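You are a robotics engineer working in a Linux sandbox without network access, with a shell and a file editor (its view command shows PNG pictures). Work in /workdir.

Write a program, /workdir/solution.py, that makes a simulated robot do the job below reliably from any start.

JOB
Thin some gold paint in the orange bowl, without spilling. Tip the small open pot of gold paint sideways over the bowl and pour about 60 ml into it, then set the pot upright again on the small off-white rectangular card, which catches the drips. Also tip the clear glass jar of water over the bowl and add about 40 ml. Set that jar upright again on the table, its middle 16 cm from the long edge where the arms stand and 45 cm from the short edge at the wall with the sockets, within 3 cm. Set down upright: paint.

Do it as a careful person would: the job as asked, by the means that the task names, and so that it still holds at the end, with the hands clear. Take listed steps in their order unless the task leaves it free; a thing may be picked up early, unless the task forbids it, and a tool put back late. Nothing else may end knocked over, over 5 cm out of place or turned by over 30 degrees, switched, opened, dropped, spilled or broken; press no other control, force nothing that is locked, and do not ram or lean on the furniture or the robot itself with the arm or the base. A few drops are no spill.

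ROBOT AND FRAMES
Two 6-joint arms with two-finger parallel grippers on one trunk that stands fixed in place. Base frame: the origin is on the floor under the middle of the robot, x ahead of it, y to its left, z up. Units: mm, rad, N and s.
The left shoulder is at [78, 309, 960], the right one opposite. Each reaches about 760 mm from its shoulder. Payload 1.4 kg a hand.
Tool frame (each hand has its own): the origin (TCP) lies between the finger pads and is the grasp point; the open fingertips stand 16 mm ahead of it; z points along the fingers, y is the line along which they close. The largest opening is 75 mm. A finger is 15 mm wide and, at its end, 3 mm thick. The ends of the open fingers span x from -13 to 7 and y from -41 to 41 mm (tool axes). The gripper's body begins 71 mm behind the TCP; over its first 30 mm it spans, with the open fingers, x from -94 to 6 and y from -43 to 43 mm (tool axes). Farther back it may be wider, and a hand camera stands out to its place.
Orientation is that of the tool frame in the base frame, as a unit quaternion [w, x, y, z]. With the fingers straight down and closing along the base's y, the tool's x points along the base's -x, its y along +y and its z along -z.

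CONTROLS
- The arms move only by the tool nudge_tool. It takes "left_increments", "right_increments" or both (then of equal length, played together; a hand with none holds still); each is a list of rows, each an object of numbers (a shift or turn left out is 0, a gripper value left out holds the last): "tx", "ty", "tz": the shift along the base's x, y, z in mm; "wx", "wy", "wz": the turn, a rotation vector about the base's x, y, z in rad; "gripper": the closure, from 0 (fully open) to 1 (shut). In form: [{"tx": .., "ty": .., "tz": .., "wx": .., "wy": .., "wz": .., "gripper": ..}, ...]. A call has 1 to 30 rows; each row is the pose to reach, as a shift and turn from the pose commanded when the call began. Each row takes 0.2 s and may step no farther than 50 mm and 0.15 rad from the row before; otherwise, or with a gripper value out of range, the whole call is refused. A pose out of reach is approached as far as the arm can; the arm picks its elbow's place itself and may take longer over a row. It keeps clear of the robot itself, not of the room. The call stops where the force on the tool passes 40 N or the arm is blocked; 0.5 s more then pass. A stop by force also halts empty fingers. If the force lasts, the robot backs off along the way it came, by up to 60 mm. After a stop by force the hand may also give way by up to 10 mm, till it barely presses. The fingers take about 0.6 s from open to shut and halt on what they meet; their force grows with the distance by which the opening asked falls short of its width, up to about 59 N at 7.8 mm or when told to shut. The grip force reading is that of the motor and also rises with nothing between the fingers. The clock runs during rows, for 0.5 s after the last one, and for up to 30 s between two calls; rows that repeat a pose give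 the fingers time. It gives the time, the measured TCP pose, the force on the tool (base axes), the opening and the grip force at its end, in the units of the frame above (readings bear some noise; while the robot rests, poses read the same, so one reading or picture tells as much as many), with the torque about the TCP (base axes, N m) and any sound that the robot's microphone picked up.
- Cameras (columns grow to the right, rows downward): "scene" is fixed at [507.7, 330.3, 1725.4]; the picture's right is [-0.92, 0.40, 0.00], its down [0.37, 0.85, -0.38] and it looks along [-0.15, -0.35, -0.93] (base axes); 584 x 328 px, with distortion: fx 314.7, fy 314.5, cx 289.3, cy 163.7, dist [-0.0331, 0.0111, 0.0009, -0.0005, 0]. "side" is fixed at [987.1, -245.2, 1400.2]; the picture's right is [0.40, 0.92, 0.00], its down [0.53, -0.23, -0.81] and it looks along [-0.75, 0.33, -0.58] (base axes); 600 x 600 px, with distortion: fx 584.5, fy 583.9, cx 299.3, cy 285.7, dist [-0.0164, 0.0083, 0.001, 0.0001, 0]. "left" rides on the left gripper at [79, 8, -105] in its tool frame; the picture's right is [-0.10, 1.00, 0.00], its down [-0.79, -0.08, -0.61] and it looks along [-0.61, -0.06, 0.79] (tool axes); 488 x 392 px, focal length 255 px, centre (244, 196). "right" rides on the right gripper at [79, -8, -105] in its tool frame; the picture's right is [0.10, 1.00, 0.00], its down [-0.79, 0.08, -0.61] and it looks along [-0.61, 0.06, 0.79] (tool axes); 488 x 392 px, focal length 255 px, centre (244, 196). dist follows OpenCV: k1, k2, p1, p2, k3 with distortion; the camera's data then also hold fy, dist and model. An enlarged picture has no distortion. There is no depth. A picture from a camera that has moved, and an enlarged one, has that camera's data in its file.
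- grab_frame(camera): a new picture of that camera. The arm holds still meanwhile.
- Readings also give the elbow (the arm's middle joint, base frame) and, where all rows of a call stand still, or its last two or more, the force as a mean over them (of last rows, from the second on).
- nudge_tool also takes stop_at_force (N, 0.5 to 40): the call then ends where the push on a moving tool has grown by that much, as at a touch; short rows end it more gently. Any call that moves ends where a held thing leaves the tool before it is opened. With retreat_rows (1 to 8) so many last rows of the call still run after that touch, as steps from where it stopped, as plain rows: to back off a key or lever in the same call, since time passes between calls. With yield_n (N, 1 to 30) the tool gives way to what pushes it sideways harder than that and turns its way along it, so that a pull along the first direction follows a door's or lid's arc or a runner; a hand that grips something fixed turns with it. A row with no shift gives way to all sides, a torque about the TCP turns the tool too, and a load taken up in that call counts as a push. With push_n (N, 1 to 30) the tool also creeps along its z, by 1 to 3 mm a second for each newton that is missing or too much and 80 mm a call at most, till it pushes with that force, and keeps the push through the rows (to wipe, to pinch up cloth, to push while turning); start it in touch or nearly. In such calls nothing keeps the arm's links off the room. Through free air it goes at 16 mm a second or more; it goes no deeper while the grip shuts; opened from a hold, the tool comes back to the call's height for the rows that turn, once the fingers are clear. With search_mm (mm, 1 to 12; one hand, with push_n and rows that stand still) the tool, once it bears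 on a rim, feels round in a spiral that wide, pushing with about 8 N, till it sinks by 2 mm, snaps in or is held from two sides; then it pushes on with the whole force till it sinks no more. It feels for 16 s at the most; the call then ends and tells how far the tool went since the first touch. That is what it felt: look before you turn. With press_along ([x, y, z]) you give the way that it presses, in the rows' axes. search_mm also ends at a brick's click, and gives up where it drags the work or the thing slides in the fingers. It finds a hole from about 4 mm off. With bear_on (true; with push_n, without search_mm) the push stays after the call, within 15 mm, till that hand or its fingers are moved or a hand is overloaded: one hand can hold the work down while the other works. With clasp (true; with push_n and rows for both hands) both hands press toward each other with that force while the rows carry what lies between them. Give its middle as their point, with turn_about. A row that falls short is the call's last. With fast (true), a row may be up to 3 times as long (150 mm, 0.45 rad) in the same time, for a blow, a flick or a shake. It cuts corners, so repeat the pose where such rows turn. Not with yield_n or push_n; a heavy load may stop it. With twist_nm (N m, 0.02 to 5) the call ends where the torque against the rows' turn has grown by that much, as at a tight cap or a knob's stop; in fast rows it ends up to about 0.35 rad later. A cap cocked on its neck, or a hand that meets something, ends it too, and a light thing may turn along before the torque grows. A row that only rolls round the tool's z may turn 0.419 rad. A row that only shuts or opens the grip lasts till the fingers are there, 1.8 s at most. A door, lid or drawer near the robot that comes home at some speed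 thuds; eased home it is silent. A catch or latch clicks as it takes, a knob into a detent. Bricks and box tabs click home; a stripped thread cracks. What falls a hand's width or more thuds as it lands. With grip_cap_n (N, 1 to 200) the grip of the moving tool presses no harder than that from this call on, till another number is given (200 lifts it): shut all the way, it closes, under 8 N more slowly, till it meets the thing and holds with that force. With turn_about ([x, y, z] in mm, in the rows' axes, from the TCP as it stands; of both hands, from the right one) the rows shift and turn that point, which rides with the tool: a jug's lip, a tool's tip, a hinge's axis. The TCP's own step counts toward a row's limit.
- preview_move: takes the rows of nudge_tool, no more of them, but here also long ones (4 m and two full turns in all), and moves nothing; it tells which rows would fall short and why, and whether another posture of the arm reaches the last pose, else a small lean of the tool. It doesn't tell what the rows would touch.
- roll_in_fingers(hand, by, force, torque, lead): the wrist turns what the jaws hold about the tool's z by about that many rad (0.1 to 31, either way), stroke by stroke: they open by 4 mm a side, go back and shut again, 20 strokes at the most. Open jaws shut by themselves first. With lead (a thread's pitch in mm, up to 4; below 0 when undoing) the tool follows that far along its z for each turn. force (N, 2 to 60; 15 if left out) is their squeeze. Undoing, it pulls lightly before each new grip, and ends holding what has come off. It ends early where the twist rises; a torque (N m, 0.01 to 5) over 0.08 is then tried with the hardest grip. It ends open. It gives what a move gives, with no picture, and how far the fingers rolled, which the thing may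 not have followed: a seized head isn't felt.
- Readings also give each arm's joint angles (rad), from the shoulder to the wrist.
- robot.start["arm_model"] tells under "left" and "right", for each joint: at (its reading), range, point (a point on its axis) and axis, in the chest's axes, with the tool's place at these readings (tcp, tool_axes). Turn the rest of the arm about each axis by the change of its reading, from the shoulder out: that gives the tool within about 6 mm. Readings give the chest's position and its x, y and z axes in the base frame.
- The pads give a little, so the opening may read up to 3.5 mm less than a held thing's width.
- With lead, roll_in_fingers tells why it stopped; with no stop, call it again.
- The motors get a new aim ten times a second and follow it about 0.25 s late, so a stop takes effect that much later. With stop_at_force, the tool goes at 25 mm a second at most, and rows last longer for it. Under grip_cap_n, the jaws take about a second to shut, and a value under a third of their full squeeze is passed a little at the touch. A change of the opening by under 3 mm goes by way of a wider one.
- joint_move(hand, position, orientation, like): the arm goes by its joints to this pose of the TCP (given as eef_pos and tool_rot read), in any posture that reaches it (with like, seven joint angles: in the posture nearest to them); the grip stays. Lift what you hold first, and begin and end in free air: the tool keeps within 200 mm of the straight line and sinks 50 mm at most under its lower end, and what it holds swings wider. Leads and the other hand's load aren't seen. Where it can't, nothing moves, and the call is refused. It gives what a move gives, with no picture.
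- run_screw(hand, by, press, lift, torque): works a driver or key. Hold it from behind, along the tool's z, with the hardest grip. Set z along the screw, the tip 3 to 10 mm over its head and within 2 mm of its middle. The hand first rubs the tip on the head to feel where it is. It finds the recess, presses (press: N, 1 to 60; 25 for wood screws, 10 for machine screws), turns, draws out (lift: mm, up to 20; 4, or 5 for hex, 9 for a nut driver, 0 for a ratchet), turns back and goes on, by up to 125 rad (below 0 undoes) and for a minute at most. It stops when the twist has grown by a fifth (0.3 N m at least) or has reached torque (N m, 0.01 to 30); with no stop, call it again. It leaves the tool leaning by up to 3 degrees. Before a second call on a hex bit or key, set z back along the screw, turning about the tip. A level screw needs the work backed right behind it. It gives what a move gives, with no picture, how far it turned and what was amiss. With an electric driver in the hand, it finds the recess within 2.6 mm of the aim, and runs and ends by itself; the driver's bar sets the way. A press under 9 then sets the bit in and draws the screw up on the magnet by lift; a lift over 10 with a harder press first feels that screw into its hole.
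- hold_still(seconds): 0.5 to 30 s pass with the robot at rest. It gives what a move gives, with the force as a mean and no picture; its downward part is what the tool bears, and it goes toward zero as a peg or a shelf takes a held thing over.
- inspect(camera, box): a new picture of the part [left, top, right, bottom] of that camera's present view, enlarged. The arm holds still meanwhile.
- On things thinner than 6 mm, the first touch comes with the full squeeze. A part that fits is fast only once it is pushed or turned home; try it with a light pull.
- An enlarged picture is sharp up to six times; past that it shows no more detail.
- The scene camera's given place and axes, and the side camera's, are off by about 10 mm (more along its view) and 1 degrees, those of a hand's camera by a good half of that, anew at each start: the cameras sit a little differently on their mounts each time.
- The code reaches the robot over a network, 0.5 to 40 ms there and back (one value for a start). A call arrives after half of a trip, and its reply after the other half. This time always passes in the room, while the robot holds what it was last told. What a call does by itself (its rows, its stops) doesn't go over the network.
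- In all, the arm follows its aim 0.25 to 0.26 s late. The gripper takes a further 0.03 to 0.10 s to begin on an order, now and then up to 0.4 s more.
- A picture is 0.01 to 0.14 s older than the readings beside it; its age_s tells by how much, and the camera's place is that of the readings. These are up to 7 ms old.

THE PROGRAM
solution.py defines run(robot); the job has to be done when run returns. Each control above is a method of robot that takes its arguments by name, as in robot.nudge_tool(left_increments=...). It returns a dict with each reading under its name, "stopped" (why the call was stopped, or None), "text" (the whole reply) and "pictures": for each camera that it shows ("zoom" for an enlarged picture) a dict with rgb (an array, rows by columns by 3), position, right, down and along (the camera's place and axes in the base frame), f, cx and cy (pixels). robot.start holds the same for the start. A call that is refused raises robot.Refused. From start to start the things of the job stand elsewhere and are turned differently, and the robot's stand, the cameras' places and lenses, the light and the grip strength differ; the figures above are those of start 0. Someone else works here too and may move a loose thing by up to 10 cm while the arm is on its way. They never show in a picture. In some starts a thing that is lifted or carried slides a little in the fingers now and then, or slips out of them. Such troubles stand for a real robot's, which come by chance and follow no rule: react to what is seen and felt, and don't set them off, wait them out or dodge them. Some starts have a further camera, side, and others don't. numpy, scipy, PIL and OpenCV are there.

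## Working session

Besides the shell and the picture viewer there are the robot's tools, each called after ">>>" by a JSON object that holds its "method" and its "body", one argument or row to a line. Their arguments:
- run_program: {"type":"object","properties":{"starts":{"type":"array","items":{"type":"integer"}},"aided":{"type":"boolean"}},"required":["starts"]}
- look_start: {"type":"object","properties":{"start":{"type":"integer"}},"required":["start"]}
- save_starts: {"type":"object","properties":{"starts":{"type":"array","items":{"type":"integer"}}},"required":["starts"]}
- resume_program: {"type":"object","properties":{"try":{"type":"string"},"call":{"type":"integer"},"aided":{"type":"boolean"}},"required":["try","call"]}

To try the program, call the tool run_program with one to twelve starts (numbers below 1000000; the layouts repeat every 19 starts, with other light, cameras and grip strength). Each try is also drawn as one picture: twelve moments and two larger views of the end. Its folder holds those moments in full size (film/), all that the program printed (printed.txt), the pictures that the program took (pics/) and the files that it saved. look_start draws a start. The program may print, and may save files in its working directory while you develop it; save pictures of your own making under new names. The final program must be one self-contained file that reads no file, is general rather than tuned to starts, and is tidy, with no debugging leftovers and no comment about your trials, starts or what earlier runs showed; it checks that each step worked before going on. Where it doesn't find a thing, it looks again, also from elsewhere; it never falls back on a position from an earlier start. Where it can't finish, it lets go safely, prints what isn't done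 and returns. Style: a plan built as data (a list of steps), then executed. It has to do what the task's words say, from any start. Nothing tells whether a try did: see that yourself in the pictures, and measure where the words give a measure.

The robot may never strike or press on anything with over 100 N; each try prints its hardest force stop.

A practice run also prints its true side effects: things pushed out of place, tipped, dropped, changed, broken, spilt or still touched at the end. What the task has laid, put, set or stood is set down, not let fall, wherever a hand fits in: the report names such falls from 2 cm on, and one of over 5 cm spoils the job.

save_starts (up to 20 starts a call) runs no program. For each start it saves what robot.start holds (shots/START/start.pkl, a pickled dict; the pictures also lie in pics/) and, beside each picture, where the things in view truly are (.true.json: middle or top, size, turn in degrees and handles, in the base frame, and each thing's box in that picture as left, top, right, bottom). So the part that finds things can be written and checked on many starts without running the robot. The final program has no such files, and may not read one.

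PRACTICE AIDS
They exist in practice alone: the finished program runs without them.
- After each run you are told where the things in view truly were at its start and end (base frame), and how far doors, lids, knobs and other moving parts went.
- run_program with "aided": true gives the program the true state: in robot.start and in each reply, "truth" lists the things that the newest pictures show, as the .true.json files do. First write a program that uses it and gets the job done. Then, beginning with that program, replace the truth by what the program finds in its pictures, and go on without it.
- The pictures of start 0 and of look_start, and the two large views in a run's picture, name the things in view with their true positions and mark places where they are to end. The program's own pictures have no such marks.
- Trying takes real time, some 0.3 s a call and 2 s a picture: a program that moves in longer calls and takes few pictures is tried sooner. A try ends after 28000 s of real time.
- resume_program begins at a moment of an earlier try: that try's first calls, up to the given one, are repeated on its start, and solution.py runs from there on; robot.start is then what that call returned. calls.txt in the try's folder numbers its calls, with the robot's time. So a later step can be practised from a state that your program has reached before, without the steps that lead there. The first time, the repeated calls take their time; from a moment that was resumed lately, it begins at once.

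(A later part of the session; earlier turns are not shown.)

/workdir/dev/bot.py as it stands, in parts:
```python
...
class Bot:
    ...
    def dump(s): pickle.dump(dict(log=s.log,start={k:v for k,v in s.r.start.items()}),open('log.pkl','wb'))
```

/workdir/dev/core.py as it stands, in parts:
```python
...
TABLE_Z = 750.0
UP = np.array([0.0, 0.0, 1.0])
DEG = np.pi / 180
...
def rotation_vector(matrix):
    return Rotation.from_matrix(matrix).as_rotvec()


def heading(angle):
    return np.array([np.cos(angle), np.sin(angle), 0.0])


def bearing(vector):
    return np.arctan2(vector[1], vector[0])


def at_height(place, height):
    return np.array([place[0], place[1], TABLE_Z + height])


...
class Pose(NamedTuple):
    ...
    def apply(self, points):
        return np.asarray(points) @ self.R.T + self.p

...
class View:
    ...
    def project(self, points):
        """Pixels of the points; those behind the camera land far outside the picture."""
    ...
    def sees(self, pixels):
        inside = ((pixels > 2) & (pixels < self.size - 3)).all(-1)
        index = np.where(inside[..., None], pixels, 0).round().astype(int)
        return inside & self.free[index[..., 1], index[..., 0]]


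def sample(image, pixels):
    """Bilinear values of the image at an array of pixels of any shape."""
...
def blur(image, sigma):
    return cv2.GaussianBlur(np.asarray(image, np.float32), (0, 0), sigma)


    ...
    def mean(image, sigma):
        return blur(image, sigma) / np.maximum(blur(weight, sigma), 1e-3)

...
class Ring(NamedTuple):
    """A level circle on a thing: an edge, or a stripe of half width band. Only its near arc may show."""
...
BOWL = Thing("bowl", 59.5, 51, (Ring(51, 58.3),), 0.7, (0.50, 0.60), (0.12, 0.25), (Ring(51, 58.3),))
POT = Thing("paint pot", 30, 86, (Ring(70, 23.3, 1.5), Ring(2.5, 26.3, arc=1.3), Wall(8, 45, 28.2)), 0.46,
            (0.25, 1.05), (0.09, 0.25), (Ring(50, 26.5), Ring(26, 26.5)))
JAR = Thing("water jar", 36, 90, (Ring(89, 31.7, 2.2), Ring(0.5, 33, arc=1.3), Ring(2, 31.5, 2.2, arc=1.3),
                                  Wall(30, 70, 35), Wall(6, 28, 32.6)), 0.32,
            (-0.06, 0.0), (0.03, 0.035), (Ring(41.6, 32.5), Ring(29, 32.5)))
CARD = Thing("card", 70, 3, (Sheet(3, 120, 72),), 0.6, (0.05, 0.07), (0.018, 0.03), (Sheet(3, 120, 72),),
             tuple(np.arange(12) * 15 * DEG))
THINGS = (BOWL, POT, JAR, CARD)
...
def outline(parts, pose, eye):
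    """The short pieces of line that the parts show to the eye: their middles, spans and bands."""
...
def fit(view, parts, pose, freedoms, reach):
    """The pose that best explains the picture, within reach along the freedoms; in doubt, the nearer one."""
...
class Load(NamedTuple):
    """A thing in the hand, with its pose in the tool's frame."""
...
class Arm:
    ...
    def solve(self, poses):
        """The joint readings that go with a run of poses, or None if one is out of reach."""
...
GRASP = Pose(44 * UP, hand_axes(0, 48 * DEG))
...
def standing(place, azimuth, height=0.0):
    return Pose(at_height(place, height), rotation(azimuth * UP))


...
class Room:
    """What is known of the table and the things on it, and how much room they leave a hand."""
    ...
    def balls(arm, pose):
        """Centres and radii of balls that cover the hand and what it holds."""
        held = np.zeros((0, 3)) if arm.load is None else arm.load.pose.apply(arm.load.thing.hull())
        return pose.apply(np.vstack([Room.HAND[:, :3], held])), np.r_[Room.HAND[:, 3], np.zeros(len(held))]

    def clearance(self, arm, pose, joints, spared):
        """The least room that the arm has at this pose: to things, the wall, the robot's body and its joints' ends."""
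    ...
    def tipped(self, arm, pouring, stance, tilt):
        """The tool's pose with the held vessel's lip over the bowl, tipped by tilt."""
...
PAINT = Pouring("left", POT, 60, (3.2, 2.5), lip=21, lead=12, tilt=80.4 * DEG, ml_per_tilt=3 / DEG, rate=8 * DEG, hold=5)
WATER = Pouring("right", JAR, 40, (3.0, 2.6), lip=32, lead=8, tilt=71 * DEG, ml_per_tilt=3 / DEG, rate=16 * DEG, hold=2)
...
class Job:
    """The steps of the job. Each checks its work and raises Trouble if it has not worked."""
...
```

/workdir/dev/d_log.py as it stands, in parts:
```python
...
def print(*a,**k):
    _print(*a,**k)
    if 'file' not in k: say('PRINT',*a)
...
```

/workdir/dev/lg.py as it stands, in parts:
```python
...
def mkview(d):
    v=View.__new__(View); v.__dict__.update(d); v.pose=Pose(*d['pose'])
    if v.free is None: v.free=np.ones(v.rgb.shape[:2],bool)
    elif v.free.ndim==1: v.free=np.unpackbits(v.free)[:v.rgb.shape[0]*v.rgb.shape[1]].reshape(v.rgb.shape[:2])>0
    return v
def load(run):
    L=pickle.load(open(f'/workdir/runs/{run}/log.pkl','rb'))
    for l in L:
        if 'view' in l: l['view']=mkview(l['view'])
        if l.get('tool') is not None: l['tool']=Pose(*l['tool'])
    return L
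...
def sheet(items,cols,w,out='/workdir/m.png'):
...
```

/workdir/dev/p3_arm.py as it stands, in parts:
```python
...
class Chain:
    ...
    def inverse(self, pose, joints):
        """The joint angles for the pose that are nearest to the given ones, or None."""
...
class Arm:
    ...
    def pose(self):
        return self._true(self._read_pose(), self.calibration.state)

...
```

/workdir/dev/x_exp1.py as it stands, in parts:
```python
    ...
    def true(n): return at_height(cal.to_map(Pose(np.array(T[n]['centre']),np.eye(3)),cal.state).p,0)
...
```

```bash
cd /workdir/runs && grep -E "POURED|HUNT|END" 012_*/log.txt | cut -c1-150; echo; grep -B14 -A3 "PRINT Trouble" 012_start69/log.txt | cut -c1-170; echo; grep -B7 -A8 "PRINT Trouble" 012_start66/log.txt | cut -c1-170; echo; grep -B8 -A12 "PRINT Trouble" 012_start70/log.txt | cut -c1-170
```

```text
012_start57/log.txt: 325 116.5   POURED paint pot asked 80.4 got 80.0
012_start57/log.txt: 562 215.5   POURED water jar asked 71.0 got 70.1
012_start57/log.txt: 644 252.9 END [ 490.1 -260.8  750. ] scale 0.996 [ 0.   0.   0.   0.  -0.5  0. ] {'bowl': array([375.9, -68.6]), 'card': array([5
012_start59/log.txt: 336 113.7   POURED paint pot asked 80.4 got 80.1
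012_start59/log.txt: 580 213.0   POURED water jar asked 71.0 got 70.3
012_start59/log.txt: 663 251.3 END [ 422.4 -243.3  750. ] scale 0.985 [ 0.   0.   0.  -0.4 -0.2  0. ] {'bowl': array([390.7, -20.7]), 'card': array([4
012_start64/log.txt: 352 114.5   POURED paint pot asked 80.4 got 80.4
012_start64/log.txt: 593 213.4   POURED water jar asked 69.0 got 68.5
012_start64/log.txt: 674 251.8 END [ 425.9 -279.7  750. ] scale 0.997 [0.  0.  0.  0.1 0.5 0. ] {'bowl': array([346.3, -92.7]), 'card': array([465.3, 
012_start66/log.txt: 324 118.1   POURED paint pot asked 80.4 got 80.5
012_start66/log.txt: 603 241.8   POURED water jar asked 74.0 got 73.6
012_start66/log.txt: 673 279.4 END [ 529.5 -234.2  750. ] scale 1.022 [ 0.   0.   0.  -0.1  1.   0. ] {'bowl': array([466.6, -40. ]), 'card': array([5
012_start69/log.txt: 339 114.5   POURED paint pot asked 80.4 got 80.1
012_start69/log.txt: 381 130.7 HUNT card
012_start69/log.txt: 753 275.5   POURED water jar asked 71.0 got 70.3
012_start69/log.txt: 933 361.5 END [ 428.8 -172.2  750. ] scale 0.983 [ 0.   0.   0.  -1.2  0.3  0. ] {'bowl': array([493.2,  25.1]), 'card': array([3
012_start70/log.txt: 408 115.1   POURED paint pot asked 80.4 got 80.0
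012_start70/log.txt: 458 130.9 HUNT card
012_start70/log.txt: 916 289.4   POURED water jar asked 71.0 got 70.9
012_start70/log.txt: 982 326.9 END [ 473.5 -231.3  750. ] scale 0.985 [ 0.   0.   0.  -1.  -0.2  0. ] {'bowl': array([414.7, -62.7]), 'card': array([5

 756 275.5 look 36 pour>pour>check_hold 16 True gap 69.4 ves [497.6   2.2 862.8] 46.2 [([502.0, -5.0, 863.0], 46)]
 773 280.4   move r 13 [494.  19. 862.] err [  0.5  -2.5 -11.7] lat -2.4 [-1.9  0.5 -0.2] F [4.0, 2.6, -3.2] 69.3
 783 283.9 look 37 pour>pour>check_hold 17 True gap 69.3 ves [494.4  19.5 862.4] 2.2 [([500.0, 13.0, 861.0], 3)]
 783 283.9   azimuth 27 radial 19
 791 289.6   move r 15 [ 424. -171.  824.] err [-3.7  1.6  0.7] lat 3.0 [-0.4  0.6  0.5] F [0.2, -0.1, 0.4] 69.4
 795 289.6 look 38 set_down>check_hold 18 True gap 69.4 ves [ 426.4 -170.7  826.8] 0.4 [([430.0, -181.0, 821.0], 7)]
 800 293.2   move r 6 [ 428. -174.  806.] err [ 0.9 -0.7  0.3] lat -1.0 [ 0.   0.3 -0.3] F [0.1, 0.9, -0.1] 69.4
 803 294.5   move r 4 [ 436. -171.  804.] err [ 8.7  2.  10.8] lat -1.8 [ 0.7 -2.5 -0.2] F [-0.9, 0.0, 4.1] 69.4
 805 295.9   move r 4 [ 436. -172.  804.] err [ 9.1  1.3 10.5] lat -2.6 [ 0.8 -2.8 -0.3] F [-3.9, -1.2, 6.0] 69.4
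 812 297.4   grip 0.0 75.2 0.0 [ 433.  -172.5  796.6]
 817 300.2   move r 11 [ 386. -197.  845.] err [ 3.3  1.7 -0.4] lat 0.1 [-0.2 -0.3 -0.4] F [2.9, 1.9, -1.3] 75.2
 820 303.6   move r 13 [ 374. -185.  940.] err [-0.1 -1.1 -0.4] lat -1.0 [ 0.3 -0.2  0.4] F [-3.3, -1.0, -2.0] 75.2
 824 303.6 look 39 set_down>locate>look_down 19 True gap 75.2
 824 303.6   fit spot ['water jar'] 21 [7.8 4.8 0. ] 0.54
 824 303.6 PRINT Trouble in the step 'set the water jar on its spot': the water jar does not stand on its place.
 824 303.6 RECOVER
 829 309.0   move r 3 [ 380. -181.  940.] err [-1.2 -1.6  0.1] lat -1.1 [ 0.4 -0.2  0. ] F [-3.7, -1.6, -1.5] 75.2
 833 309.0 look 40 set_down>pick_up>locate>look_down 20 True gap 75.2

 434 177.1   fit glimpse ['water jar'] 21 [ 5.  -0.7  0. ] 0.46
 437 180.8   move r 5 [ 404. -296.  827.] err [-5.   1.3 -0.3] lat 1.6 [ 0.1  0.5 -0. ] F [-3.1, 0.0, 1.1] 74.7
 440 180.8 look 21 pick_up 7 True gap 74.7
 440 180.8   fit glimpse ['water jar'] 21 [ 8.5 -0.2  0. ] 0.34
 443 184.4   move r 5 [ 423. -297.  811.] err [-2.6 -0.  -1. ] lat 0.2 [ 0.   0.3 -0.2] F [-3.0, 0.7, 1.8] 74.7
 448 184.4 look 22 pick_up 8 True gap 74.7
 448 184.4   fit glimpse ['water jar'] 21 [-4.5 -0.6  0. ] 0.31
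 448 184.4 PRINT Trouble in the step 'pick up the water jar': the water jar seems to have been moved.
 448 184.4 RECOVER
 453 189.9   move r 4 [ 422. -297.  812.] err [-2.5  0.7 -0.8] lat 0.9 [ 0.1  0.3 -0. ] F [1.8, 0.6, -0.9] 74.7
 454 191.1   grip 0.0 74.7 0.1 [ 422.5 -296.7  811.7]
 457 193.9   move r 11 [ 369. -297.  864.] err [2.6 0.3 1.3] lat 0.1 [ 0.2 -0.4  0.1] F [2.8, -1.1, -1.3] 74.7
 459 196.3   move r 8 [ 375. -290.  940.] err [-3.7 -0.2  0.1] lat 0.1 [-0.2 -0.3  0.1] F [-3.5, -1.1, -0.4] 74.7
 464 196.3 look 23 pick_up>locate>look_down 9 True gap 74.7
 464 196.3   fit spot ['water jar'] 21 [1.5 0.6 0. ] 0.42
 464 196.3   azimuth 1 radial 1

 705 221.6   move r 5 [ 338. -254.  814.] err [ 0.3 -0.9  1.6] lat -0.7 [ 0.2 -0.1  0.2] F [-0.5, -1.1, 1.5] 74.9
 708 221.6 look 24 pick_up 8 True gap 74.9
 708 221.6   fit glimpse ['water jar'] 21 [ 0.4 -0.4  0. ] 0.55
 713 225.3   move r 6 [ 350. -238.  793.] err [-1.5 -0.7 -0.8] lat 0.7 [0.3 0.  0.1] F [-1.1, -1.0, 2.0] 74.9
 715 226.6   grip 1.0 71.0 57.8 [ 350.  -238.5  792.7]
 718 226.6 look 25 pick_up>check_hold 9 True gap 71.0 ves [ 350.7 -237.   794.8] 0.1 [([356.0, -243.0, 795.0], 0)]
 721 228.7   move r 4 [ 350. -238.  793.] err [-1.1 -1.  -0.6] lat 0.2 [0.3 0.3 0. ] F [-1.1, 0.7, -4.0] 71.0
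 729 231.6 STOPPED nudge_tool stopped in row 8 (right hand): the held thing left the tool; the commanded pose is now the measured one "\nright_grasp_force: 39.4\nright_jo
 729 231.6 PRINT Trouble in the step 'pick up the water jar': the right arm stopped short: stopped in row 8 (right hand): the held thing left the tool; the commanded pose
 729 231.6 RECOVER
 735 235.0   move r 4 [ 361. -238.  884.] err [6.9 1.1 6.7] lat -4.5 [ 0.5 -1.7  0.4] F [-0.4, 0.3, -1.0] 0.0
 737 236.5   grip 0.0 74.8 0.1 [ 361.2 -237.7  883.7]
 740 239.3   move r 11 [ 330. -282.  933.] err [4.6 0.6 0.9] lat -3.2 [ 0.3 -0.7 -0.2] F [0.7, 1.5, -1.9] 74.8
 745 242.8   move r 14 [ 326. -238.  956.] err [6.1 0.3 7.2] lat -0.6 [ 0.1 -1.7  1.2] F [-4.5, -1.4, -2.6] 74.8
 748 242.8 look 26 pick_up>locate>look_down 10 True gap 74.8
 748 242.8   fit spot ['water jar'] 21 [-1.1 -4.7  0. ] 0.53
 748 242.8   azimuth 51 radial 11
 757 250.4   move r 18 [ 337. -284.  854.] err [ 9.2 -0.1 10.2] lat -6.6 [-0.  -1.6  0. ] F [0.4, -0.2, 2.8] 74.8
 760 250.4 look 27 pick_up 11 True gap 74.8
 760 250.4   fit glimpse ['water jar'] 21 [4.5 4.3 0. ] 0.47
 766 254.2   move r 6 [ 348. -269.  837.] err [7.9 0.7 9.8] lat -5.2 [ 0.5 -2.3  0.4] F [-2.1, -1.1, 1.1] 74.8
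```

```bash
cd /workdir/dev && cat > t_slide0.py <<'E'
from lg import *
import sys
np.set_printoptions(precision=1,suppress=True,linewidth=200)
L=load(sys.argv[1]); items=[]
for i in map(int,sys.argv[2:]):
    l=L[i]; v=l['view']; th=[t for t in THINGS if t.name==l['load'][0]][0]; pose=l['tool']@Pose(*l['load'][1])
    print(i,l['tag'],pose.inverse().apply(v.pose.p))
    im=cv2.resize(v.rgb[60:330,130:370],None,fx=2,fy=2,interpolation=cv2.INTER_CUBIC)
    items.append((i,im.copy()))
sheet(items,3,480)
E
grep "look .*ves" ../runs/012_start69/log.txt | sed -n 9,22p | cut -c1-150; python3 t_slide0.py 012_start69 27 28 31 36 37 38
```

```text
 544 197.6 look 21 set_down>check_hold 14 True gap 57.3 ves [377.1 377.3 827.9] 0.2 [([382.0, 374.0, 828.0], 1)]
 630 247.3 look 28 pick_up>check_hold 12 True gap 69.7 ves [ 356.  -157.5  795.1] 0.0 [([358.0, -166.0, 795.0], 0)]
 643 252.0 look 29 pick_up>check_hold 13 True gap 69.7 ves [ 350.3 -159.   868.6] 1.7 [([352.0, -168.0, 870.0], 2)]
 654 256.8 look 30 pour>pour>aim_at_bowl>check_hold 14 True gap 69.7 ves [489.7  18.  875. ] 0.5 [([496.0, 11.0, 876.0], 1)]
 669 262.0 look 31 pour>pour>aim_at_bowl>check_hold 15 True gap 69.7 ves [496.2   5.  871.5] 43.5 [([502.0, -3.0, 872.0], 43)]
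 756 275.5 look 36 pour>pour>check_hold 16 True gap 69.4 ves [497.6   2.2 862.8] 46.2 [([502.0, -5.0, 863.0], 46)]
 783 283.9 look 37 pour>pour>check_hold 17 True gap 69.3 ves [494.4  19.5 862.4] 2.2 [([500.0, 13.0, 861.0], 3)]
 795 289.6 look 38 set_down>check_hold 18 True gap 69.4 ves [ 426.4 -170.7  826.8] 0.4 [([430.0, -181.0, 821.0], 7)]
 870 326.0 look 44 set_down>pick_up>check_hold 24 True gap 70.0 ves [ 445.9 -165.5  794.6] 0.0 [([449.0, -177.0, 795.0], 0)]
 884 331.4 look 45 set_down>pick_up>check_hold 25 True gap 70.0 ves [ 442.1 -167.   867.6] 1.5 [([445.0, -178.0, 870.0], 2)]
 893 334.8 look 46 set_down>check_hold 26 True gap 70.0 ves [ 428.5 -170.3  826.8] 0.3 [([432.0, -182.0, 828.0], 0)]Traceback (most recent call last):
  File "/workdir/dev/t_slide0.py", line 6, in <module>
    l=L[i]; v=l['view']; th=[t for t in THINGS if t.name==l['load'][0]][0]; pose=l['tool']@Pose(*l['load'][1])
                                                          ~~~~~~~~~^^^
TypeError: 'NoneType' object is not subscriptable
```

```bash
cd /workdir/dev && python3 t_slide0.py 012_start69 28 29 31 36 37 38
```

```text
28 pick_up>check_hold [-142.4   -8.5   56.1]
29 pick_up>check_hold [-142.1   -8.7   56.3]
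31 pour>pour>aim_at_bowl>check_hold [-141.7   -8.8   56.4]
36 pour>pour>check_hold [-142.    -8.5   56.7]
37 pour>pour>check_hold [-142.    -9.2   56.4]
38 set_down>check_hold [-142.1   -9.1   56.6]
```

View /workdir/m.png

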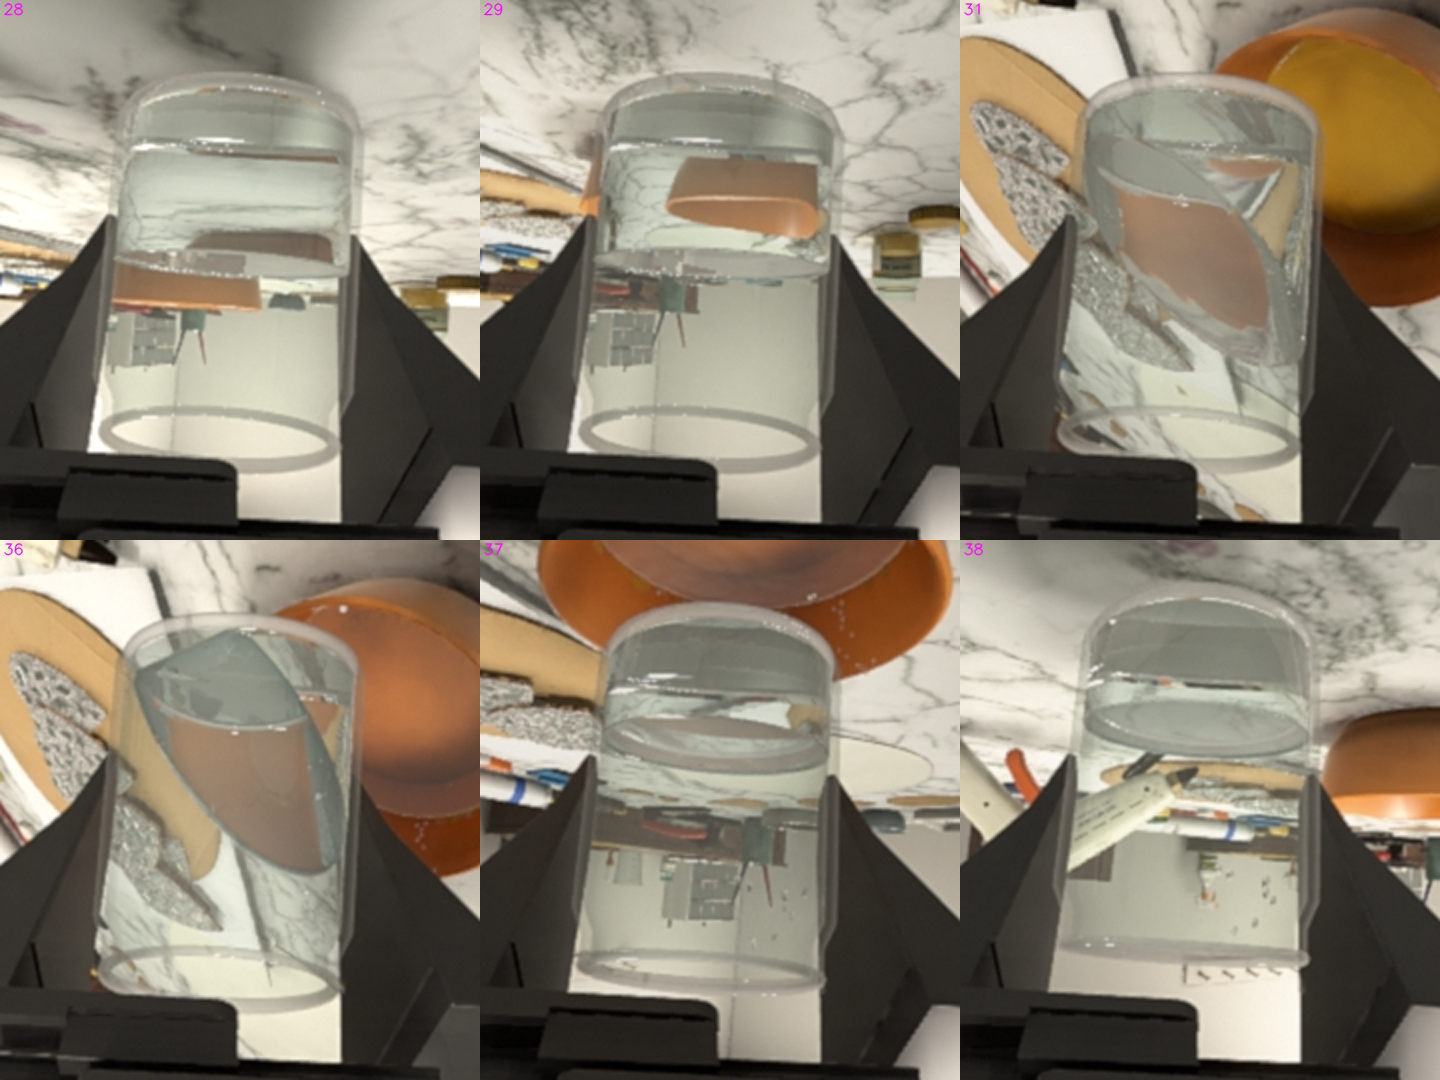

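```bash
cd /workdir/dev && cat > t_bowls.py <<'E'
from lg import *
import sys
items=[]
for run in sys.argv[1:]:
    L=load(run); pick=[]
    for i,l in enumerate(L):
        if l.get('tool') is None or 'bowl' not in l['places']: continue
        t=0 if l['load'] is None else np.arccos(min(1,(l['tool']@Pose(*l['load'][1])).R[2,2]))/DEG
        if t>35 or l['tag'].startswith('find_bowl'): pick.append(i)
    for i in pick[-5:]:
        l=L[i]; v=l['view']; c=at_height(l['places']['bowl'][0],30); u,w=v.project(c); h=int(70*v.f/np.linalg.norm(c-v.pose.p))
        items.append((f'{run[9:]} {i}',cv2.getRectSubPix(v.rgb,(2*h,2*h),(float(u),float(w)))))
sheet(items,5,260)
E
python3 t_bowls.py 011_start38 011_start45 012_start69 012_start70
```

```text
(no output)
```

View /workdir/m.png

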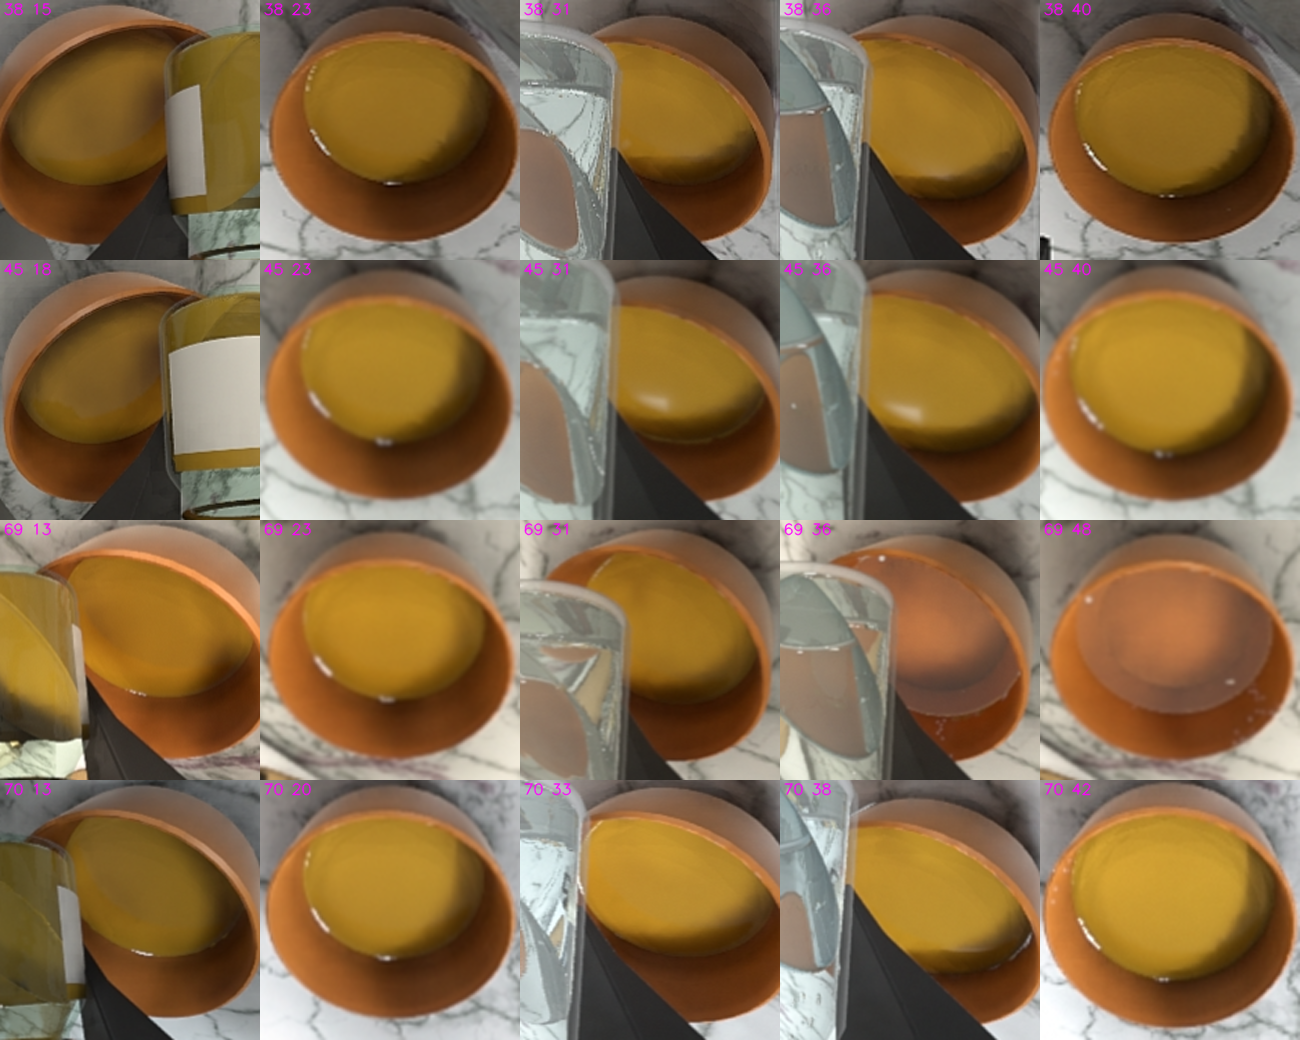

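```bash
cd /workdir/dev && cat > mk_held.py <<'E'
from lg import *
import glob,os
out=[]
for run in sorted(glob.glob('../runs/01[1-9]_*')+glob.glob('../runs/02*_*')):
    run=os.path.basename(run)
    if not os.path.exists(f'../runs/{run}/log.pkl'): continue
    L=load(run); last=None
    for i,l in enumerate(L):
        if l.get('tool') is None: continue
        if l['load'] is None: last=None; continue
        nm={'paint pot':'poster paint jar','water jar':'rinsing jar'}[l['load'][0]]
        tr=[t for t in (l['truth'] or []) if t['name']==nm]
        v=l['view']; d=dict(vars(v),pose=tuple(v.pose),free=np.packbits(v.free))
        out.append(dict(run=run,i=i,view=d,tool=tuple(l['tool']),load=l['load'],first=last is None,truth=tr[0] if tr else None,tag=l['tag'])); last=i
pickle.dump(out,open('held.pkl','wb')); print(len(out))
E
python3 mk_held.py; cat > t_slide.py <<'E'
from lg import *
import sys,time
np.set_printoptions(precision=1,suppress=True,linewidth=200)
D=pickle.load(open('held.pkl','rb'))
def scores(view,parts,pose,offsets,softness):
    middles, spans, bands = outline(parts, pose, view.pose.p)
    scale = view.f / np.linalg.norm(middles - view.pose.p, axis=-1)
    shade = blur(np.log(view.rgb + 12.0), max(0.6, 0.5 * softness * scale.mean()))
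    turns = Rotation.from_rotvec(offsets[:, 3:]).as_matrix(); pivot=pose.apply(GRASP.p)
    mv=lambda P:view.project((P - pivot) @ turns.transpose(0, 2, 1) + pivot + offsets[:, None, :3])
    pixels=mv(middles); along=mv(middles+spans/2)-pixels; lengths=np.linalg.norm(along,axis=-1)+1e-6
    along*= (np.maximum(1.0, scale * np.maximum(1.6 * bands, softness)) / lengths)[..., None]
    across = along[..., ::-1] * [1, -1]
    middle, left, right, ahead, behind = (sample(shade, pixels + step) for step in (0, across, -across, along, -along))
    edge, slope, stripe, bump = ((change ** 2).sum(-1) for change in (left - right, ahead - behind, 2 * middle - left - right, 2 * middle - ahead - behind))
    wanted, other = np.where(bands > 0, stripe, edge), np.where(bands > 0, bump + 0.3 * edge, slope)
    shown = view.sees(pixels)
    return ((shown * (wanted - other) / (wanted + other + 0.03 ** 2))*lengths).sum(1)/np.maximum((shown*lengths).sum(1),0.6*lengths.sum(1))
def slide(view,parts,pose):
    x,y,z=pose.R.T
    F=np.array([np.r_[z,0,0,0],np.r_[0,0,0,y*DEG],np.r_[x,0,0,0],np.r_[y,0,0,0]]); best=np.zeros(4)
    for step,cnt in ((1.5,(9,9,2,0)),(0.6,(2,2,2,2)),(0.25,(2,2,2,2))):
        g=best+step*np.mgrid[tuple(slice(-c,c+1) for c in cnt)].reshape(4,-1).T
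        s=scores(view,parts,pose,g@F,max(0.7*step,0.5)); k=np.argmax(s-0.003*np.linalg.norm(g,axis=1)); best=g[k]
    return best,s[k]
PARTS={'water jar':[(Ring(89,31.7,1.6),),(Ring(89,31.7,1.6),Ring(0.5,33,arc=1.1))],'paint pot':[(Ring(70,23.3,1.2),),(Ring(70,23.3,1.2),Ring(2.5,26.3,arc=1.1))]}
if __name__=='__main__':
  for d in D:
    if d['run'][9:] not in sys.argv[1:]: continue
    v=mkview(d['view']); pose=Pose(*d['tool'])@Pose(*d['load'][1]); t=np.arccos(min(1,pose.R[2,2]))/DEG
    print('*' if d['first'] else ' ',d['run'][9:],d['i'],d['load'][0][:5],'tilt %4.1f'%t,d['truth'] and (d['truth']['tilt'],round(d['truth']['centre'][2]-pose.apply(UP*(45 if 'water' in d['load'][0] else 43))[2])),end=' ')
    for parts in PARTS[d['load'][0]]:
        b,s=slide(v,parts,pose); print(b,'%.2f'%s,end=' | ')
    print()
E
python3 t_slide.py 69 38
```

```text
174
* 38 9 paint tilt  0.0 (0, 0) [-0.2 -0.3  2.5  1.7] 0.91 | [ 1.2 -5.   2.5 -1.4] 0.88 | 
  38 10 paint tilt  1.2 (1, 1) [ 1.5 -4.8  2.2 -0.9] 0.91 | [ 1.2 -5.   0.9 -0.5] 0.91 | 
  38 11 paint tilt  0.7 (1, 2) [ 1.5 -4.8  4.5 -1.2] 0.90 | [-0.3 -0.1  0.1 -1.2] 0.89 | 
  38 13 paint tilt  0.2 (0, 1) [  1.5 -11.1   0.5  -0.7] 0.92 | [-0.5  0.1  2.6  0.9] 0.89 | 
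  38 14 paint tilt 43.5 (44, 0) [ 1.2 -5.   1.9 -1.2] 0.87 | [ 1.2 -4.5  0.1 -0.6] 0.86 | 
  38 15 paint tilt 46.2 (47, 0) [ 1.5 -5.   0.2 -0.8] 0.89 | [ 1.8 -4.6  0.9 -0.7] 0.89 | 
  38 16 paint tilt  1.5 (2, 2) [ 0.  -0.2  0.6 -1.7] 0.93 | [-0.2  0.3 -2.1  0. ] 0.93 | 
  38 17 paint tilt  0.9 (1, 3) [ 1.5 -4.8 -1.2 -0.6] 0.91 | [ 1.5 -5.1  0.   0.3] 0.93 | 
  38 18 paint tilt  0.2 (0, 1) [ 1.5 -4.8  1.1 -1.2] 0.93 | [ 1.2 -5.   0.  -1.1] 0.94 | 
  38 20 paint tilt  0.1 (0, 2) [ 1.5 -4.8 -2.3  0.2] 0.90 | [ 0.7 -0.1  3.1  0. ] 0.93 | 
  38 21 paint tilt  0.2 (0, 1) [ 1.5 -4.8  0.5 -1.4] 0.92 | [ 1.5 -4.8  0.1 -1.2] 0.94 | 
* 38 28 water tilt  0.0 (0, 0) [-7.2 -9.1 -2.3  0. ] 0.63 | [-1.9 -0.9  3.2 -1.1] 0.74 | 
  38 29 water tilt  1.7 (2, 0) [-6.  -8.8  3.2  1.2] 0.78 | [1.5 8.9 2.5 0.9] 0.65 | 
  38 30 water tilt  1.2 (1, 0) [-5.8 -8.9  2.6  1.2] 0.71 | [-2.1  2.1  4.1  0. ] 0.78 | 
  38 31 water tilt 43.4 (43, 0) [-7.8 -6.7 -3.   0. ] 0.45 | [-1.8  3.1  4.1 -1.1] 0.73 | 
  38 36 water tilt 45.9 (46, 0) [-6.  -9.  -0.9  0. ] 0.56 | [-1.5 -1.5  4.  -0.3] 0.70 | 
  38 37 water tilt  1.5 (1, 1) [ -4.2 -12.7   2.4  -0.3] 0.52 | [-1.8 -1.1  3.   0.6] 0.77 | 
  38 38 water tilt  0.2 (0, 0) [ -4.8 -11.5   1.5   0. ] 0.44 | [-1.1  1.9  2.9 -0.9] 0.64 | 
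* 69 9 paint tilt  0.0 (0, 0) [-1.5 -0.9 -0.6 -1.2] 0.91 | [-1.1 -0.5  0.9 -1.7] 0.92 | 
  69 10 paint tilt  1.2 (1, 1) [-1.2 -0.9 -0.7 -1.2] 0.90 | [-0.6  0.   3.9 -0.9] 0.91 | 
  69 11 paint tilt  0.3 (0, 2) [-1.2 -0.4  1.1 -0.3] 0.90 | [-1.2 -1.1 -0.2 -0.9] 0.82 | 
  69 12 paint tilt 43.4 (43, 1) [-1.2 -0.9  0.5  0.2] 0.80 | [-1.5 -1.4  0.  -0.8] 0.82 | 
  69 13 paint tilt 46.6 (47, 0) [-0.9 -0.1  1.7  0. ] 0.87 | [-0.6 -0.3  3.9  0.7] 0.87 | 
  69 14 paint tilt  2.2 (2, 1) [-0.8 -0.6  3.1  0. ] 0.92 | [-1.1 -0.1 -0.4 -0.3] 0.91 | 
  69 15 paint tilt  0.4 (1, 0) [-0.9  0.2  3.2 -0.3] 0.93 | [ 0.2 -4.8  3.  -0.2] 0.80 | 
* 69 20 paint tilt  1.3 (2, 0) [-1.5 -0.9 -2.2 -0.2] 0.94 | [-0.6  0.2  2.4  0.3] 0.96 | 
  69 21 paint tilt  0.2 (1, 0) [-1.2 -0.4 -1.9 -0.6] 0.95 | [-0.8 -0.2  1.6  0. ] 0.96 | 
* 69 28 water tilt  0.0 (0, 0) [-0.9  0.6  3.   0.9] 0.80 | [0.  1.9 1.5 1.2] 0.94 | 
  69 29 water tilt  1.7 (2, 1) [-0.9  0.6  3.2  0.8] 0.80 | [-0.2  1.4  2.9  0. ] 0.94 | 
  69 30 water tilt  0.5 (1, 1) [-1.2  0.2  4.7  0.6] 0.81 | [-0.3  2.   3.4  0.6] 0.96 | 
  69 31 water tilt 43.5 (43, 1) [-0.8  1.3  2.8  0.6] 0.73 | [0.  3.2 2.4 0.6] 0.93 | 
  69 36 water tilt 46.2 (46, 0) [-1.8  0.1  1.7  0.9] 0.63 | [0.3 3.3 2.8 1.4] 0.82 | 
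  69 37 water tilt  2.2 (3, -1) [-5.4 -8.7 -2.3  0.9] 0.84 | [-1.5 -1.5  2.4  0.6] 0.95 | 
  69 38 water tilt  0.4 (7, -6) [ -7.8 -10.8  -2.    1.7] 0.69 | [-1.8 -1.1  2.   0. ] 0.57 | 
* 69 44 water tilt  0.0 (0, 0) [ 0.   2.4 -2.6  0. ] 0.58 | [ 0.   0.6  2.1 -1.2] 0.84 | 
  69 45 water tilt  1.5 (2, 2) [ 0.  -0.1  2.4  1.7] 0.55 | [0.2 0.5 1.  0.9] 0.81 | 
  69 46 water tilt  0.3 (0, 1) [-0.9 -0.9  2.7  0.6] 0.69 | [-0.3 -1.1  3.4 -0.2] 0.84 | 
```

```bash
cd /workdir/dev && cat > t_aside.py <<'E'
from core import *
np.set_printoptions(precision=0,suppress=True,linewidth=200)
class A:
    def __init__(s,t): s.load=Load(t,GRASP.inverse())
    def holding(s,p): return p@s.load.pose.inverse()
room=Room(); room.places[BOWL]=standing([0,0],0)
for P in (PAINT,WATER):
    a=A(P.vessel)
    for aside in (54,66,78,90):
        out=[]
        for t in (45,62,70,80):
            pose=room.tipped(a,P,(0,aside*DEG),t*DEG); ves=pose@a.load.pose
            lip=ves.apply(P.lip*heading(aside*DEG)+P.vessel.height*UP)[2]-TABLE_Z-51
            c,r=room.balls(a,pose); k=np.argmin(c[:,2]-r)
            # how far it could sink with 13 mm to the bowl as a cylinder
            for d in range(0,80):
                cc=c-[0,0,d]; g=(np.hypot((np.linalg.norm(cc[:,:2],axis=1)-59.5).clip(0),(cc[:,2]-TABLE_Z-51).clip(0))-r).min()
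                if g<13: break
            out.append('t%d lip %3.0f (ball %2d) could %3.0f low %3.0f'%(t,lip,k,lip-d,(c[:,2]-r).min()-d-TABLE_Z))
        print(P.vessel.name,aside,' | '.join(out))
E
python3 t_aside.py; grep -h stance ../runs/012_*/log.txt
```

```text
paint pot 54 t45 lip  80 (ball 16) could  79 low  63 | t62 lip  61 (ball 16) could  60 low  63 | t70 lip  54 (ball  0) could  53 low  63 | t80 lip  46 (ball  0) could  45 low  63
paint pot 66 t45 lip  80 (ball 16) could  79 low  63 | t62 lip  62 (ball  0) could  61 low  63 | t70 lip  56 (ball  0) could  55 low  63 | t80 lip  48 (ball  0) could  47 low  63
paint pot 78 t45 lip  80 (ball 17) could  79 low  63 | t62 lip  62 (ball  0) could  61 low  63 | t70 lip  57 (ball  0) could  56 low  63 | t80 lip  57 (ball  3) could  56 low  63
paint pot 90 t45 lip  80 (ball 17) could  79 low  63 | t62 lip  61 (ball 17) could  60 low  63 | t70 lip  63 (ball  3) could  62 low  63 | t80 lip  66 (ball  3) could  65 low  63
water jar 54 t45 lip  79 (ball 16) could  78 low  63 | t62 lip  59 (ball 16) could  53 low  58 | t70 lip  47 (ball 16) could  44 low  61 | t80 lip  36 (ball  0) could  35 low  63
water jar 66 t45 lip  79 (ball 16) could  78 low  63 | t62 lip  59 (ball 16) could  54 low  59 | t70 lip  47 (ball 16) could  46 low  63 | t80 lip  38 (ball  0) could  37 low  63
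water jar 78 t45 lip  79 (ball 17) could  78 low  63 | t62 lip  58 (ball 17) could  54 low  60 | t70 lip  48 (ball  0) could  47 low  63 | t80 lip  47 (ball  3) could  46 low  63
water jar 90 t45 lip  79 (ball 17) could  78 low  63 | t62 lip  59 (ball 17) could  54 low  59 | t70 lip  54 (ball  3) could  53 low  63 | t80 lip  56 (ball  3) could  55 low  63
 255  87.4   stance [-61.1 -54. ] radial -49
 468 192.4   stance [31.4 54. ] radial 7
 262  84.5   stance [-31.9  54. ] radial -44
 483 190.4   stance [61.4 54. ] radial 25
 272  86.2   stance [-65.7 -54. ] radial -54
 500 191.0   stance [-47.8 -54. ] radial -12
 251  88.6   stance [-27.9  54. ] radial -40
 508 219.3   stance [  0.5 -54. ] radial 1
 268  86.4   stance [-20.2  54. ] radial -32
 643 252.0   stance [48.9 54. ] radial 37
 263  86.0   stance [-33.5  54. ] radial -45
 800 267.0   stance [33.8 54. ] radial 34
```

```bash
cd /workdir/dev && cat > t_stance.py <<'E'
from core import *
import pickle,json,sys
np.set_printoptions(precision=0,suppress=True,linewidth=200)
class R:
    Refused=Exception
    def __init__(s,st): s.start=st
NAMES={'bead bowl':BOWL,'poster paint jar':POT,'rinsing jar':JAR,'cardboard gift tag':CARD}
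for s in range(19):
    job=Job(R(pickle.load(open(f'../shots/{s}/start.pkl','rb'))))
    T={t['name']:np.array(t.get('centre',t.get('top')),float) for t in json.load(open(f'../shots/{s}/pics/000_scene.true.json'))['things']}
    room=job.room; out=[]
    for P in (PAINT,WATER):
        room.places={th:standing(T[n],0) for n,th in NAMES.items()}
        del room.places[P.vessel]
        if P is WATER: room.places[POT]=room.places[CARD]
        arm=job.arms[P.side]; arm.load=Load(P.vessel,GRASP.inverse()); rad=bearing(room.places[BOWL].p-arm.foot)
        for aside in (78,90):
            ok=[]
            for sg in (-1,1):
                for turn in range(-72,73,12):
                    st=(rad+turn*DEG,sg*aside*DEG); poses=[room.tipped(arm,P,st,part*P.tilt) for part in (0,.2,.4,.6,.8,1.06)]
                    path=arm.solve(poses)
                    if path is None: continue
                    c=min(room.clearance(arm,p,j,(CARD,BOWL)) for p,j in zip(poses,path))
                    if c>15: ok.append((abs(turn),sg,turn,round(c)))
            ok.sort(); out.append(f'{P.vessel.name[:5]}{aside} n={len(ok):2d} {ok[0][1:] if ok else None}')
    print(s,' | '.join(out))
E
python3 t_stance.py
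```

```text
0 paint78 n=16 (-1, 0, 74) | paint90 n=12 (-1, 0, 63) | water78 n=18 (-1, 0, 55) | water90 n=12 (-1, 0, 51)
1 paint78 n=12 (-1, 0, 42) | paint90 n=13 (-1, 0, 59) | water78 n=16 (-1, 0, 103) | water90 n=16 (-1, 0, 127)
2 paint78 n=18 (-1, 0, 68) | paint90 n= 8 (-1, 0, 45) | water78 n=18 (-1, 0, 83) | water90 n=20 (-1, 0, 80)
3 paint78 n= 8 (-1, 0, 26) | paint90 n= 7 (-1, 0, 32) | water78 n=18 (-1, 0, 98) | water90 n=20 (-1, 0, 108)
4 paint78 n=14 (-1, 0, 81) | paint90 n=16 (-1, 0, 109) | water78 n=18 (-1, 0, 97) | water90 n=20 (-1, 0, 101)
5 paint78 n=16 (-1, 0, 75) | paint90 n=16 (-1, 0, 67) | water78 n=18 (-1, 0, 97) | water90 n=20 (-1, 0, 100)
6 paint78 n=14 (-1, 0, 82) | paint90 n=16 (-1, 0, 107) | water78 n=18 (-1, 0, 99) | water90 n=20 (-1, 0, 110)
7 paint78 n=16 (-1, 0, 74) | paint90 n=12 (-1, 0, 62) | water78 n=20 (-1, 0, 35) | water90 n= 8 (-1, 0, 30)
8 paint78 n=14 (-1, 0, 60) | paint90 n= 6 (-1, 0, 38) | water78 n=13 (-1, 0, 19) | water90 n= 6 (1, 0, 55)
9 paint78 n=16 (-1, 0, 78) | paint90 n=18 (-1, 0, 86) | water78 n=18 (-1, 0, 99) | water90 n=20 (-1, 0, 113)
10 paint78 n=16 (-1, 0, 78) | paint90 n=18 (-1, 0, 88) | water78 n=18 (-1, 0, 97) | water90 n=20 (-1, 0, 101)
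11 paint78 n=14 (-1, 0, 80) | paint90 n=16 (-1, 0, 100) | water78 n=18 (-1, 0, 99) | water90 n=20 (-1, 0, 113)
12 paint78 n=16 (-1, 0, 54) | paint90 n=18 (-1, 0, 72) | water78 n=16 (-1, 0, 103) | water90 n=16 (-1, 0, 128)
13 paint78 n=16 (-1, 0, 77) | paint90 n=18 (-1, 0, 77) | water78 n=18 (-1, 0, 93) | water90 n=20 (-1, 0, 86)
14 paint78 n=18 (-1, 0, 53) | paint90 n= 8 (-1, 0, 50) | water78 n=18 (-1, 0, 100) | water90 n=20 (-1, 0, 121)
15 paint78 n=12 (-1, 0, 72) | paint90 n=14 (-1, 0, 91) | water78 n=18 (-1, 0, 100) | water90 n=20 (-1, 0, 119)
16 paint78 n= 8 (-1, 0, 86) | paint90 n=10 (-1, 0, 122) | water78 n=14 (-1, 0, 105) | water90 n=16 (-1, 0, 123)
17 paint78 n=16 (-1, 0, 76) | paint90 n=18 (-1, 0, 74) | water78 n=18 (-1, 0, 99) | water90 n=20 (-1, 0, 114)
18 paint78 n= 8 (-1, 0, 87) | paint90 n=10 (-1, 0, 102) | water78 n=10 (-1, 0, 108) | water90 n=12 (-1, 0, 133)
```

```bash
cd /workdir/dev && cat > t_slide1.py <<'E'
from lg import *
import sys,time
np.set_printoptions(precision=1,suppress=True,linewidth=200)
D=pickle.load(open('held.pkl','rb'))
rows=[]
for d in D:
    v=mkview(d['view']); pose=Pose(*d['tool'])@Pose(*d['load'][1]); th=[t for t in THINGS if t.name==d['load'][0]][0]
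    F=np.array([np.r_[pose.R[:,2],0,0,0]])
    s=fit(v,th.parts,pose,F,24); z=(s.pose.p-pose.p)@pose.R[:,2]
    if d['first']: rows.append([d['run'][9:]+' '+th.name[:5]])
    rows[-1].append('%5.1f(%2d)'%(z,s.score*100))
for r in rows: print(*r)
E
python3 t_slide1.py
```

```text
38 paint  -1.8(48)   3.2(59)  -1.2(60)  -0.8(66)   0.6(73)   1.2(69)  -0.0(54)   1.4(68)   2.4(66)   3.0(68)   2.4(69)
38 water  -0.4(56)   5.2(65)  -0.2(75)   5.7(52)   1.7(75)   0.6(69)   0.4(67)
40 paint   3.0(71)   2.5(55)   1.3(55)  -0.1(61)   0.0(57)  -1.0(41)  -0.6(50)   1.5(48)   2.8(54)  -0.3(53)   2.8(59)
45 paint  -2.0(39)
45 paint   2.4(38)  -0.6(30)   3.2(54)   1.2(56)   0.6(49)  -0.6(48)   3.0(48)   2.3(27)
45 water  -1.0(63)  -0.4(52)  -0.6(66)   1.0(72)   0.8(68)   1.1(53)   1.1(60)
47 paint   2.1(62)   1.5(69)  -2.2(59)   0.9(56)   0.5(58)   0.9(51)  -0.5(48)  -3.5(33)   0.2(46)  -4.5(36)   0.2(47)
50 paint   2.8(56)   3.2(64)   2.4(49)   0.2(45)   2.8(63)   2.8(54)   0.3(63)   3.2(65)   3.8(65)   3.2(56)   3.4(69)
51 paint   1.1(52)   0.7(57)  -2.0(42)  -0.7(50)  -1.3(57)  -1.5(42)  -1.1(54)  -1.7(56)  -1.7(51)  -6.4(34)  -5.0(59)
57 paint  -1.6(49)   2.9(56)   0.4(53)   1.3(82)   0.5(68)   1.5(67)  -4.0(67)  -3.7(63)
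57 water  -0.4(59)   4.7(60)   4.5(61)   1.3(51)   0.3(53)   4.5(58)   0.4(65)
59 paint   2.5(58)   2.4(50)  -0.3(43)  -0.8(53)   1.9(47)   0.1(51)   1.6(63)  -0.4(63)
59 water  -1.4(57)  -1.3(58)  -0.9(60)   4.3(52)   1.8(44)  -1.3(64)  -0.0(60)
64 paint   2.4(45)   2.0(49)  -1.9(55)   0.8(71)   0.5(66)  -2.2(51)   1.3(30)   2.1(26)
64 water  -0.2(65)  -0.0(54)   0.6(63)   3.1(41)  -0.6(56)  -0.0(58)  -0.2(67)
66 paint   1.7(63)   2.1(62)  -1.9(57)   1.3(62)   0.3(47)  -0.5(52)   1.5(66)   1.3(67)
66 water  -0.0(47)   2.6(57)   3.8(57)  -1.5(35)  -1.3(37)   4.2(46)   0.3(50)
69 paint  -1.5(59)  -1.3(66)   1.1(40)  -1.5(62)  -1.3(56)  -1.7(36)   1.5(56)
69 paint   1.5(62)  -0.3(66)
69 water   1.9(43)   5.4(37)   1.7(64)   1.5(54)   2.1(48)  -0.6(53)  -5.9(27)
69 water   0.5(61)   4.7(50)   1.8(49)
70 paint  -1.0(44)   2.1(52)   2.3(36)   2.4(55)  -1.0(64)  -2.3(41)   2.3(58)   3.0(55)   2.4(65)
70 water   0.8(55)
70 water   1.0(33)  -0.5(52)   2.6(57)   2.8(62)   2.8(45)   6.0(45)   4.7(46)
```

```bash
cd /workdir/dev && cat > t_slide2.py <<'E'
from lg import *
import sys,time
np.set_printoptions(precision=1,suppress=True,linewidth=200)
D=pickle.load(open('held.pkl','rb'))
res=[]
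for d in D:
    v=mkview(d['view']); pose=Pose(*d['tool'])@Pose(*d['load'][1]); th=[t for t in THINGS if t.name==d['load'][0]][0]
    F=np.array([np.r_[pose.R[:,2],0,0,0],np.r_[0,0,0,pose.R[:,1]*DEG]])
    def dec(s):
        loc=pose.inverse()@s.pose; return loc.apply(GRASP.p)[2]-44, rotation_vector(loc.R)[1]/DEG
    near=fit(v,th.parts,pose,F,0); far=fit(v,th.parts,pose,F,18)
    res.append((far.score-near.score,d['run'][9:],d['i'],th.name[:5],near.score,far.score,*dec(near),*dec(far)))
res.sort(reverse=True)
for r in res[:14]: print('%.2f %s %d %s near %.2f far %.2f  (%.1f %.1f) (%.1f %.1f)'%r)
for n in ('paint','water'):
    a=np.array([r[8:] for r in res if r[3]==n]); print(n,a.mean(0),a.std(0),np.percentile(a,[2,98],axis=0))
E
python3 t_slide2.py
```

```text
0.43 64 16 paint near 0.35 far 0.78  (1.6 2.0) (0.5 -8.7)
0.29 57 15 paint near 0.48 far 0.77  (-2.5 1.2) (-4.3 -4.0)
0.28 64 15 paint near 0.38 far 0.66  (0.8 -2.4) (1.4 -12.0)
0.28 45 14 paint near 0.38 far 0.66  (1.4 -2.4) (1.7 -10.8)
0.27 69 38 water near 0.21 far 0.48  (-1.6 -1.2) (-6.7 -10.3)
0.24 69 11 paint near 0.48 far 0.72  (1.3 1.4) (-0.4 -16.7)
0.23 47 17 paint near 0.38 far 0.61  (-0.2 -2.4) (-1.4 -6.7)
0.23 70 11 paint near 0.37 far 0.60  (-1.1 -1.0) (-1.5 -13.7)
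0.22 51 19 paint near 0.18 far 0.40  (-2.5 1.2) (-7.5 5.4)
0.22 70 38 water near 0.35 far 0.56  (2.3 0.6) (3.1 -9.5)
0.21 50 13 paint near 0.64 far 0.85  (-0.8 -2.4) (1.5 -10.2)
0.20 50 11 paint near 0.58 far 0.78  (1.4 -2.4) (2.3 -7.8)
0.20 45 21 paint near 0.61 far 0.81  (1.8 -2.4) (1.8 -5.2)
0.18 40 16 paint near 0.53 far 0.71  (-0.4 2.0) (1.8 -5.3)
paint [ 0.5 -4.3] [1.9 4.9] [[ -4.6 -14.2]
 [  2.9   5.4]]
water [ 1.4 -0.1] [2.4 4.4] [[ -2.5 -11.5]
 [  5.6   5. ]]
```

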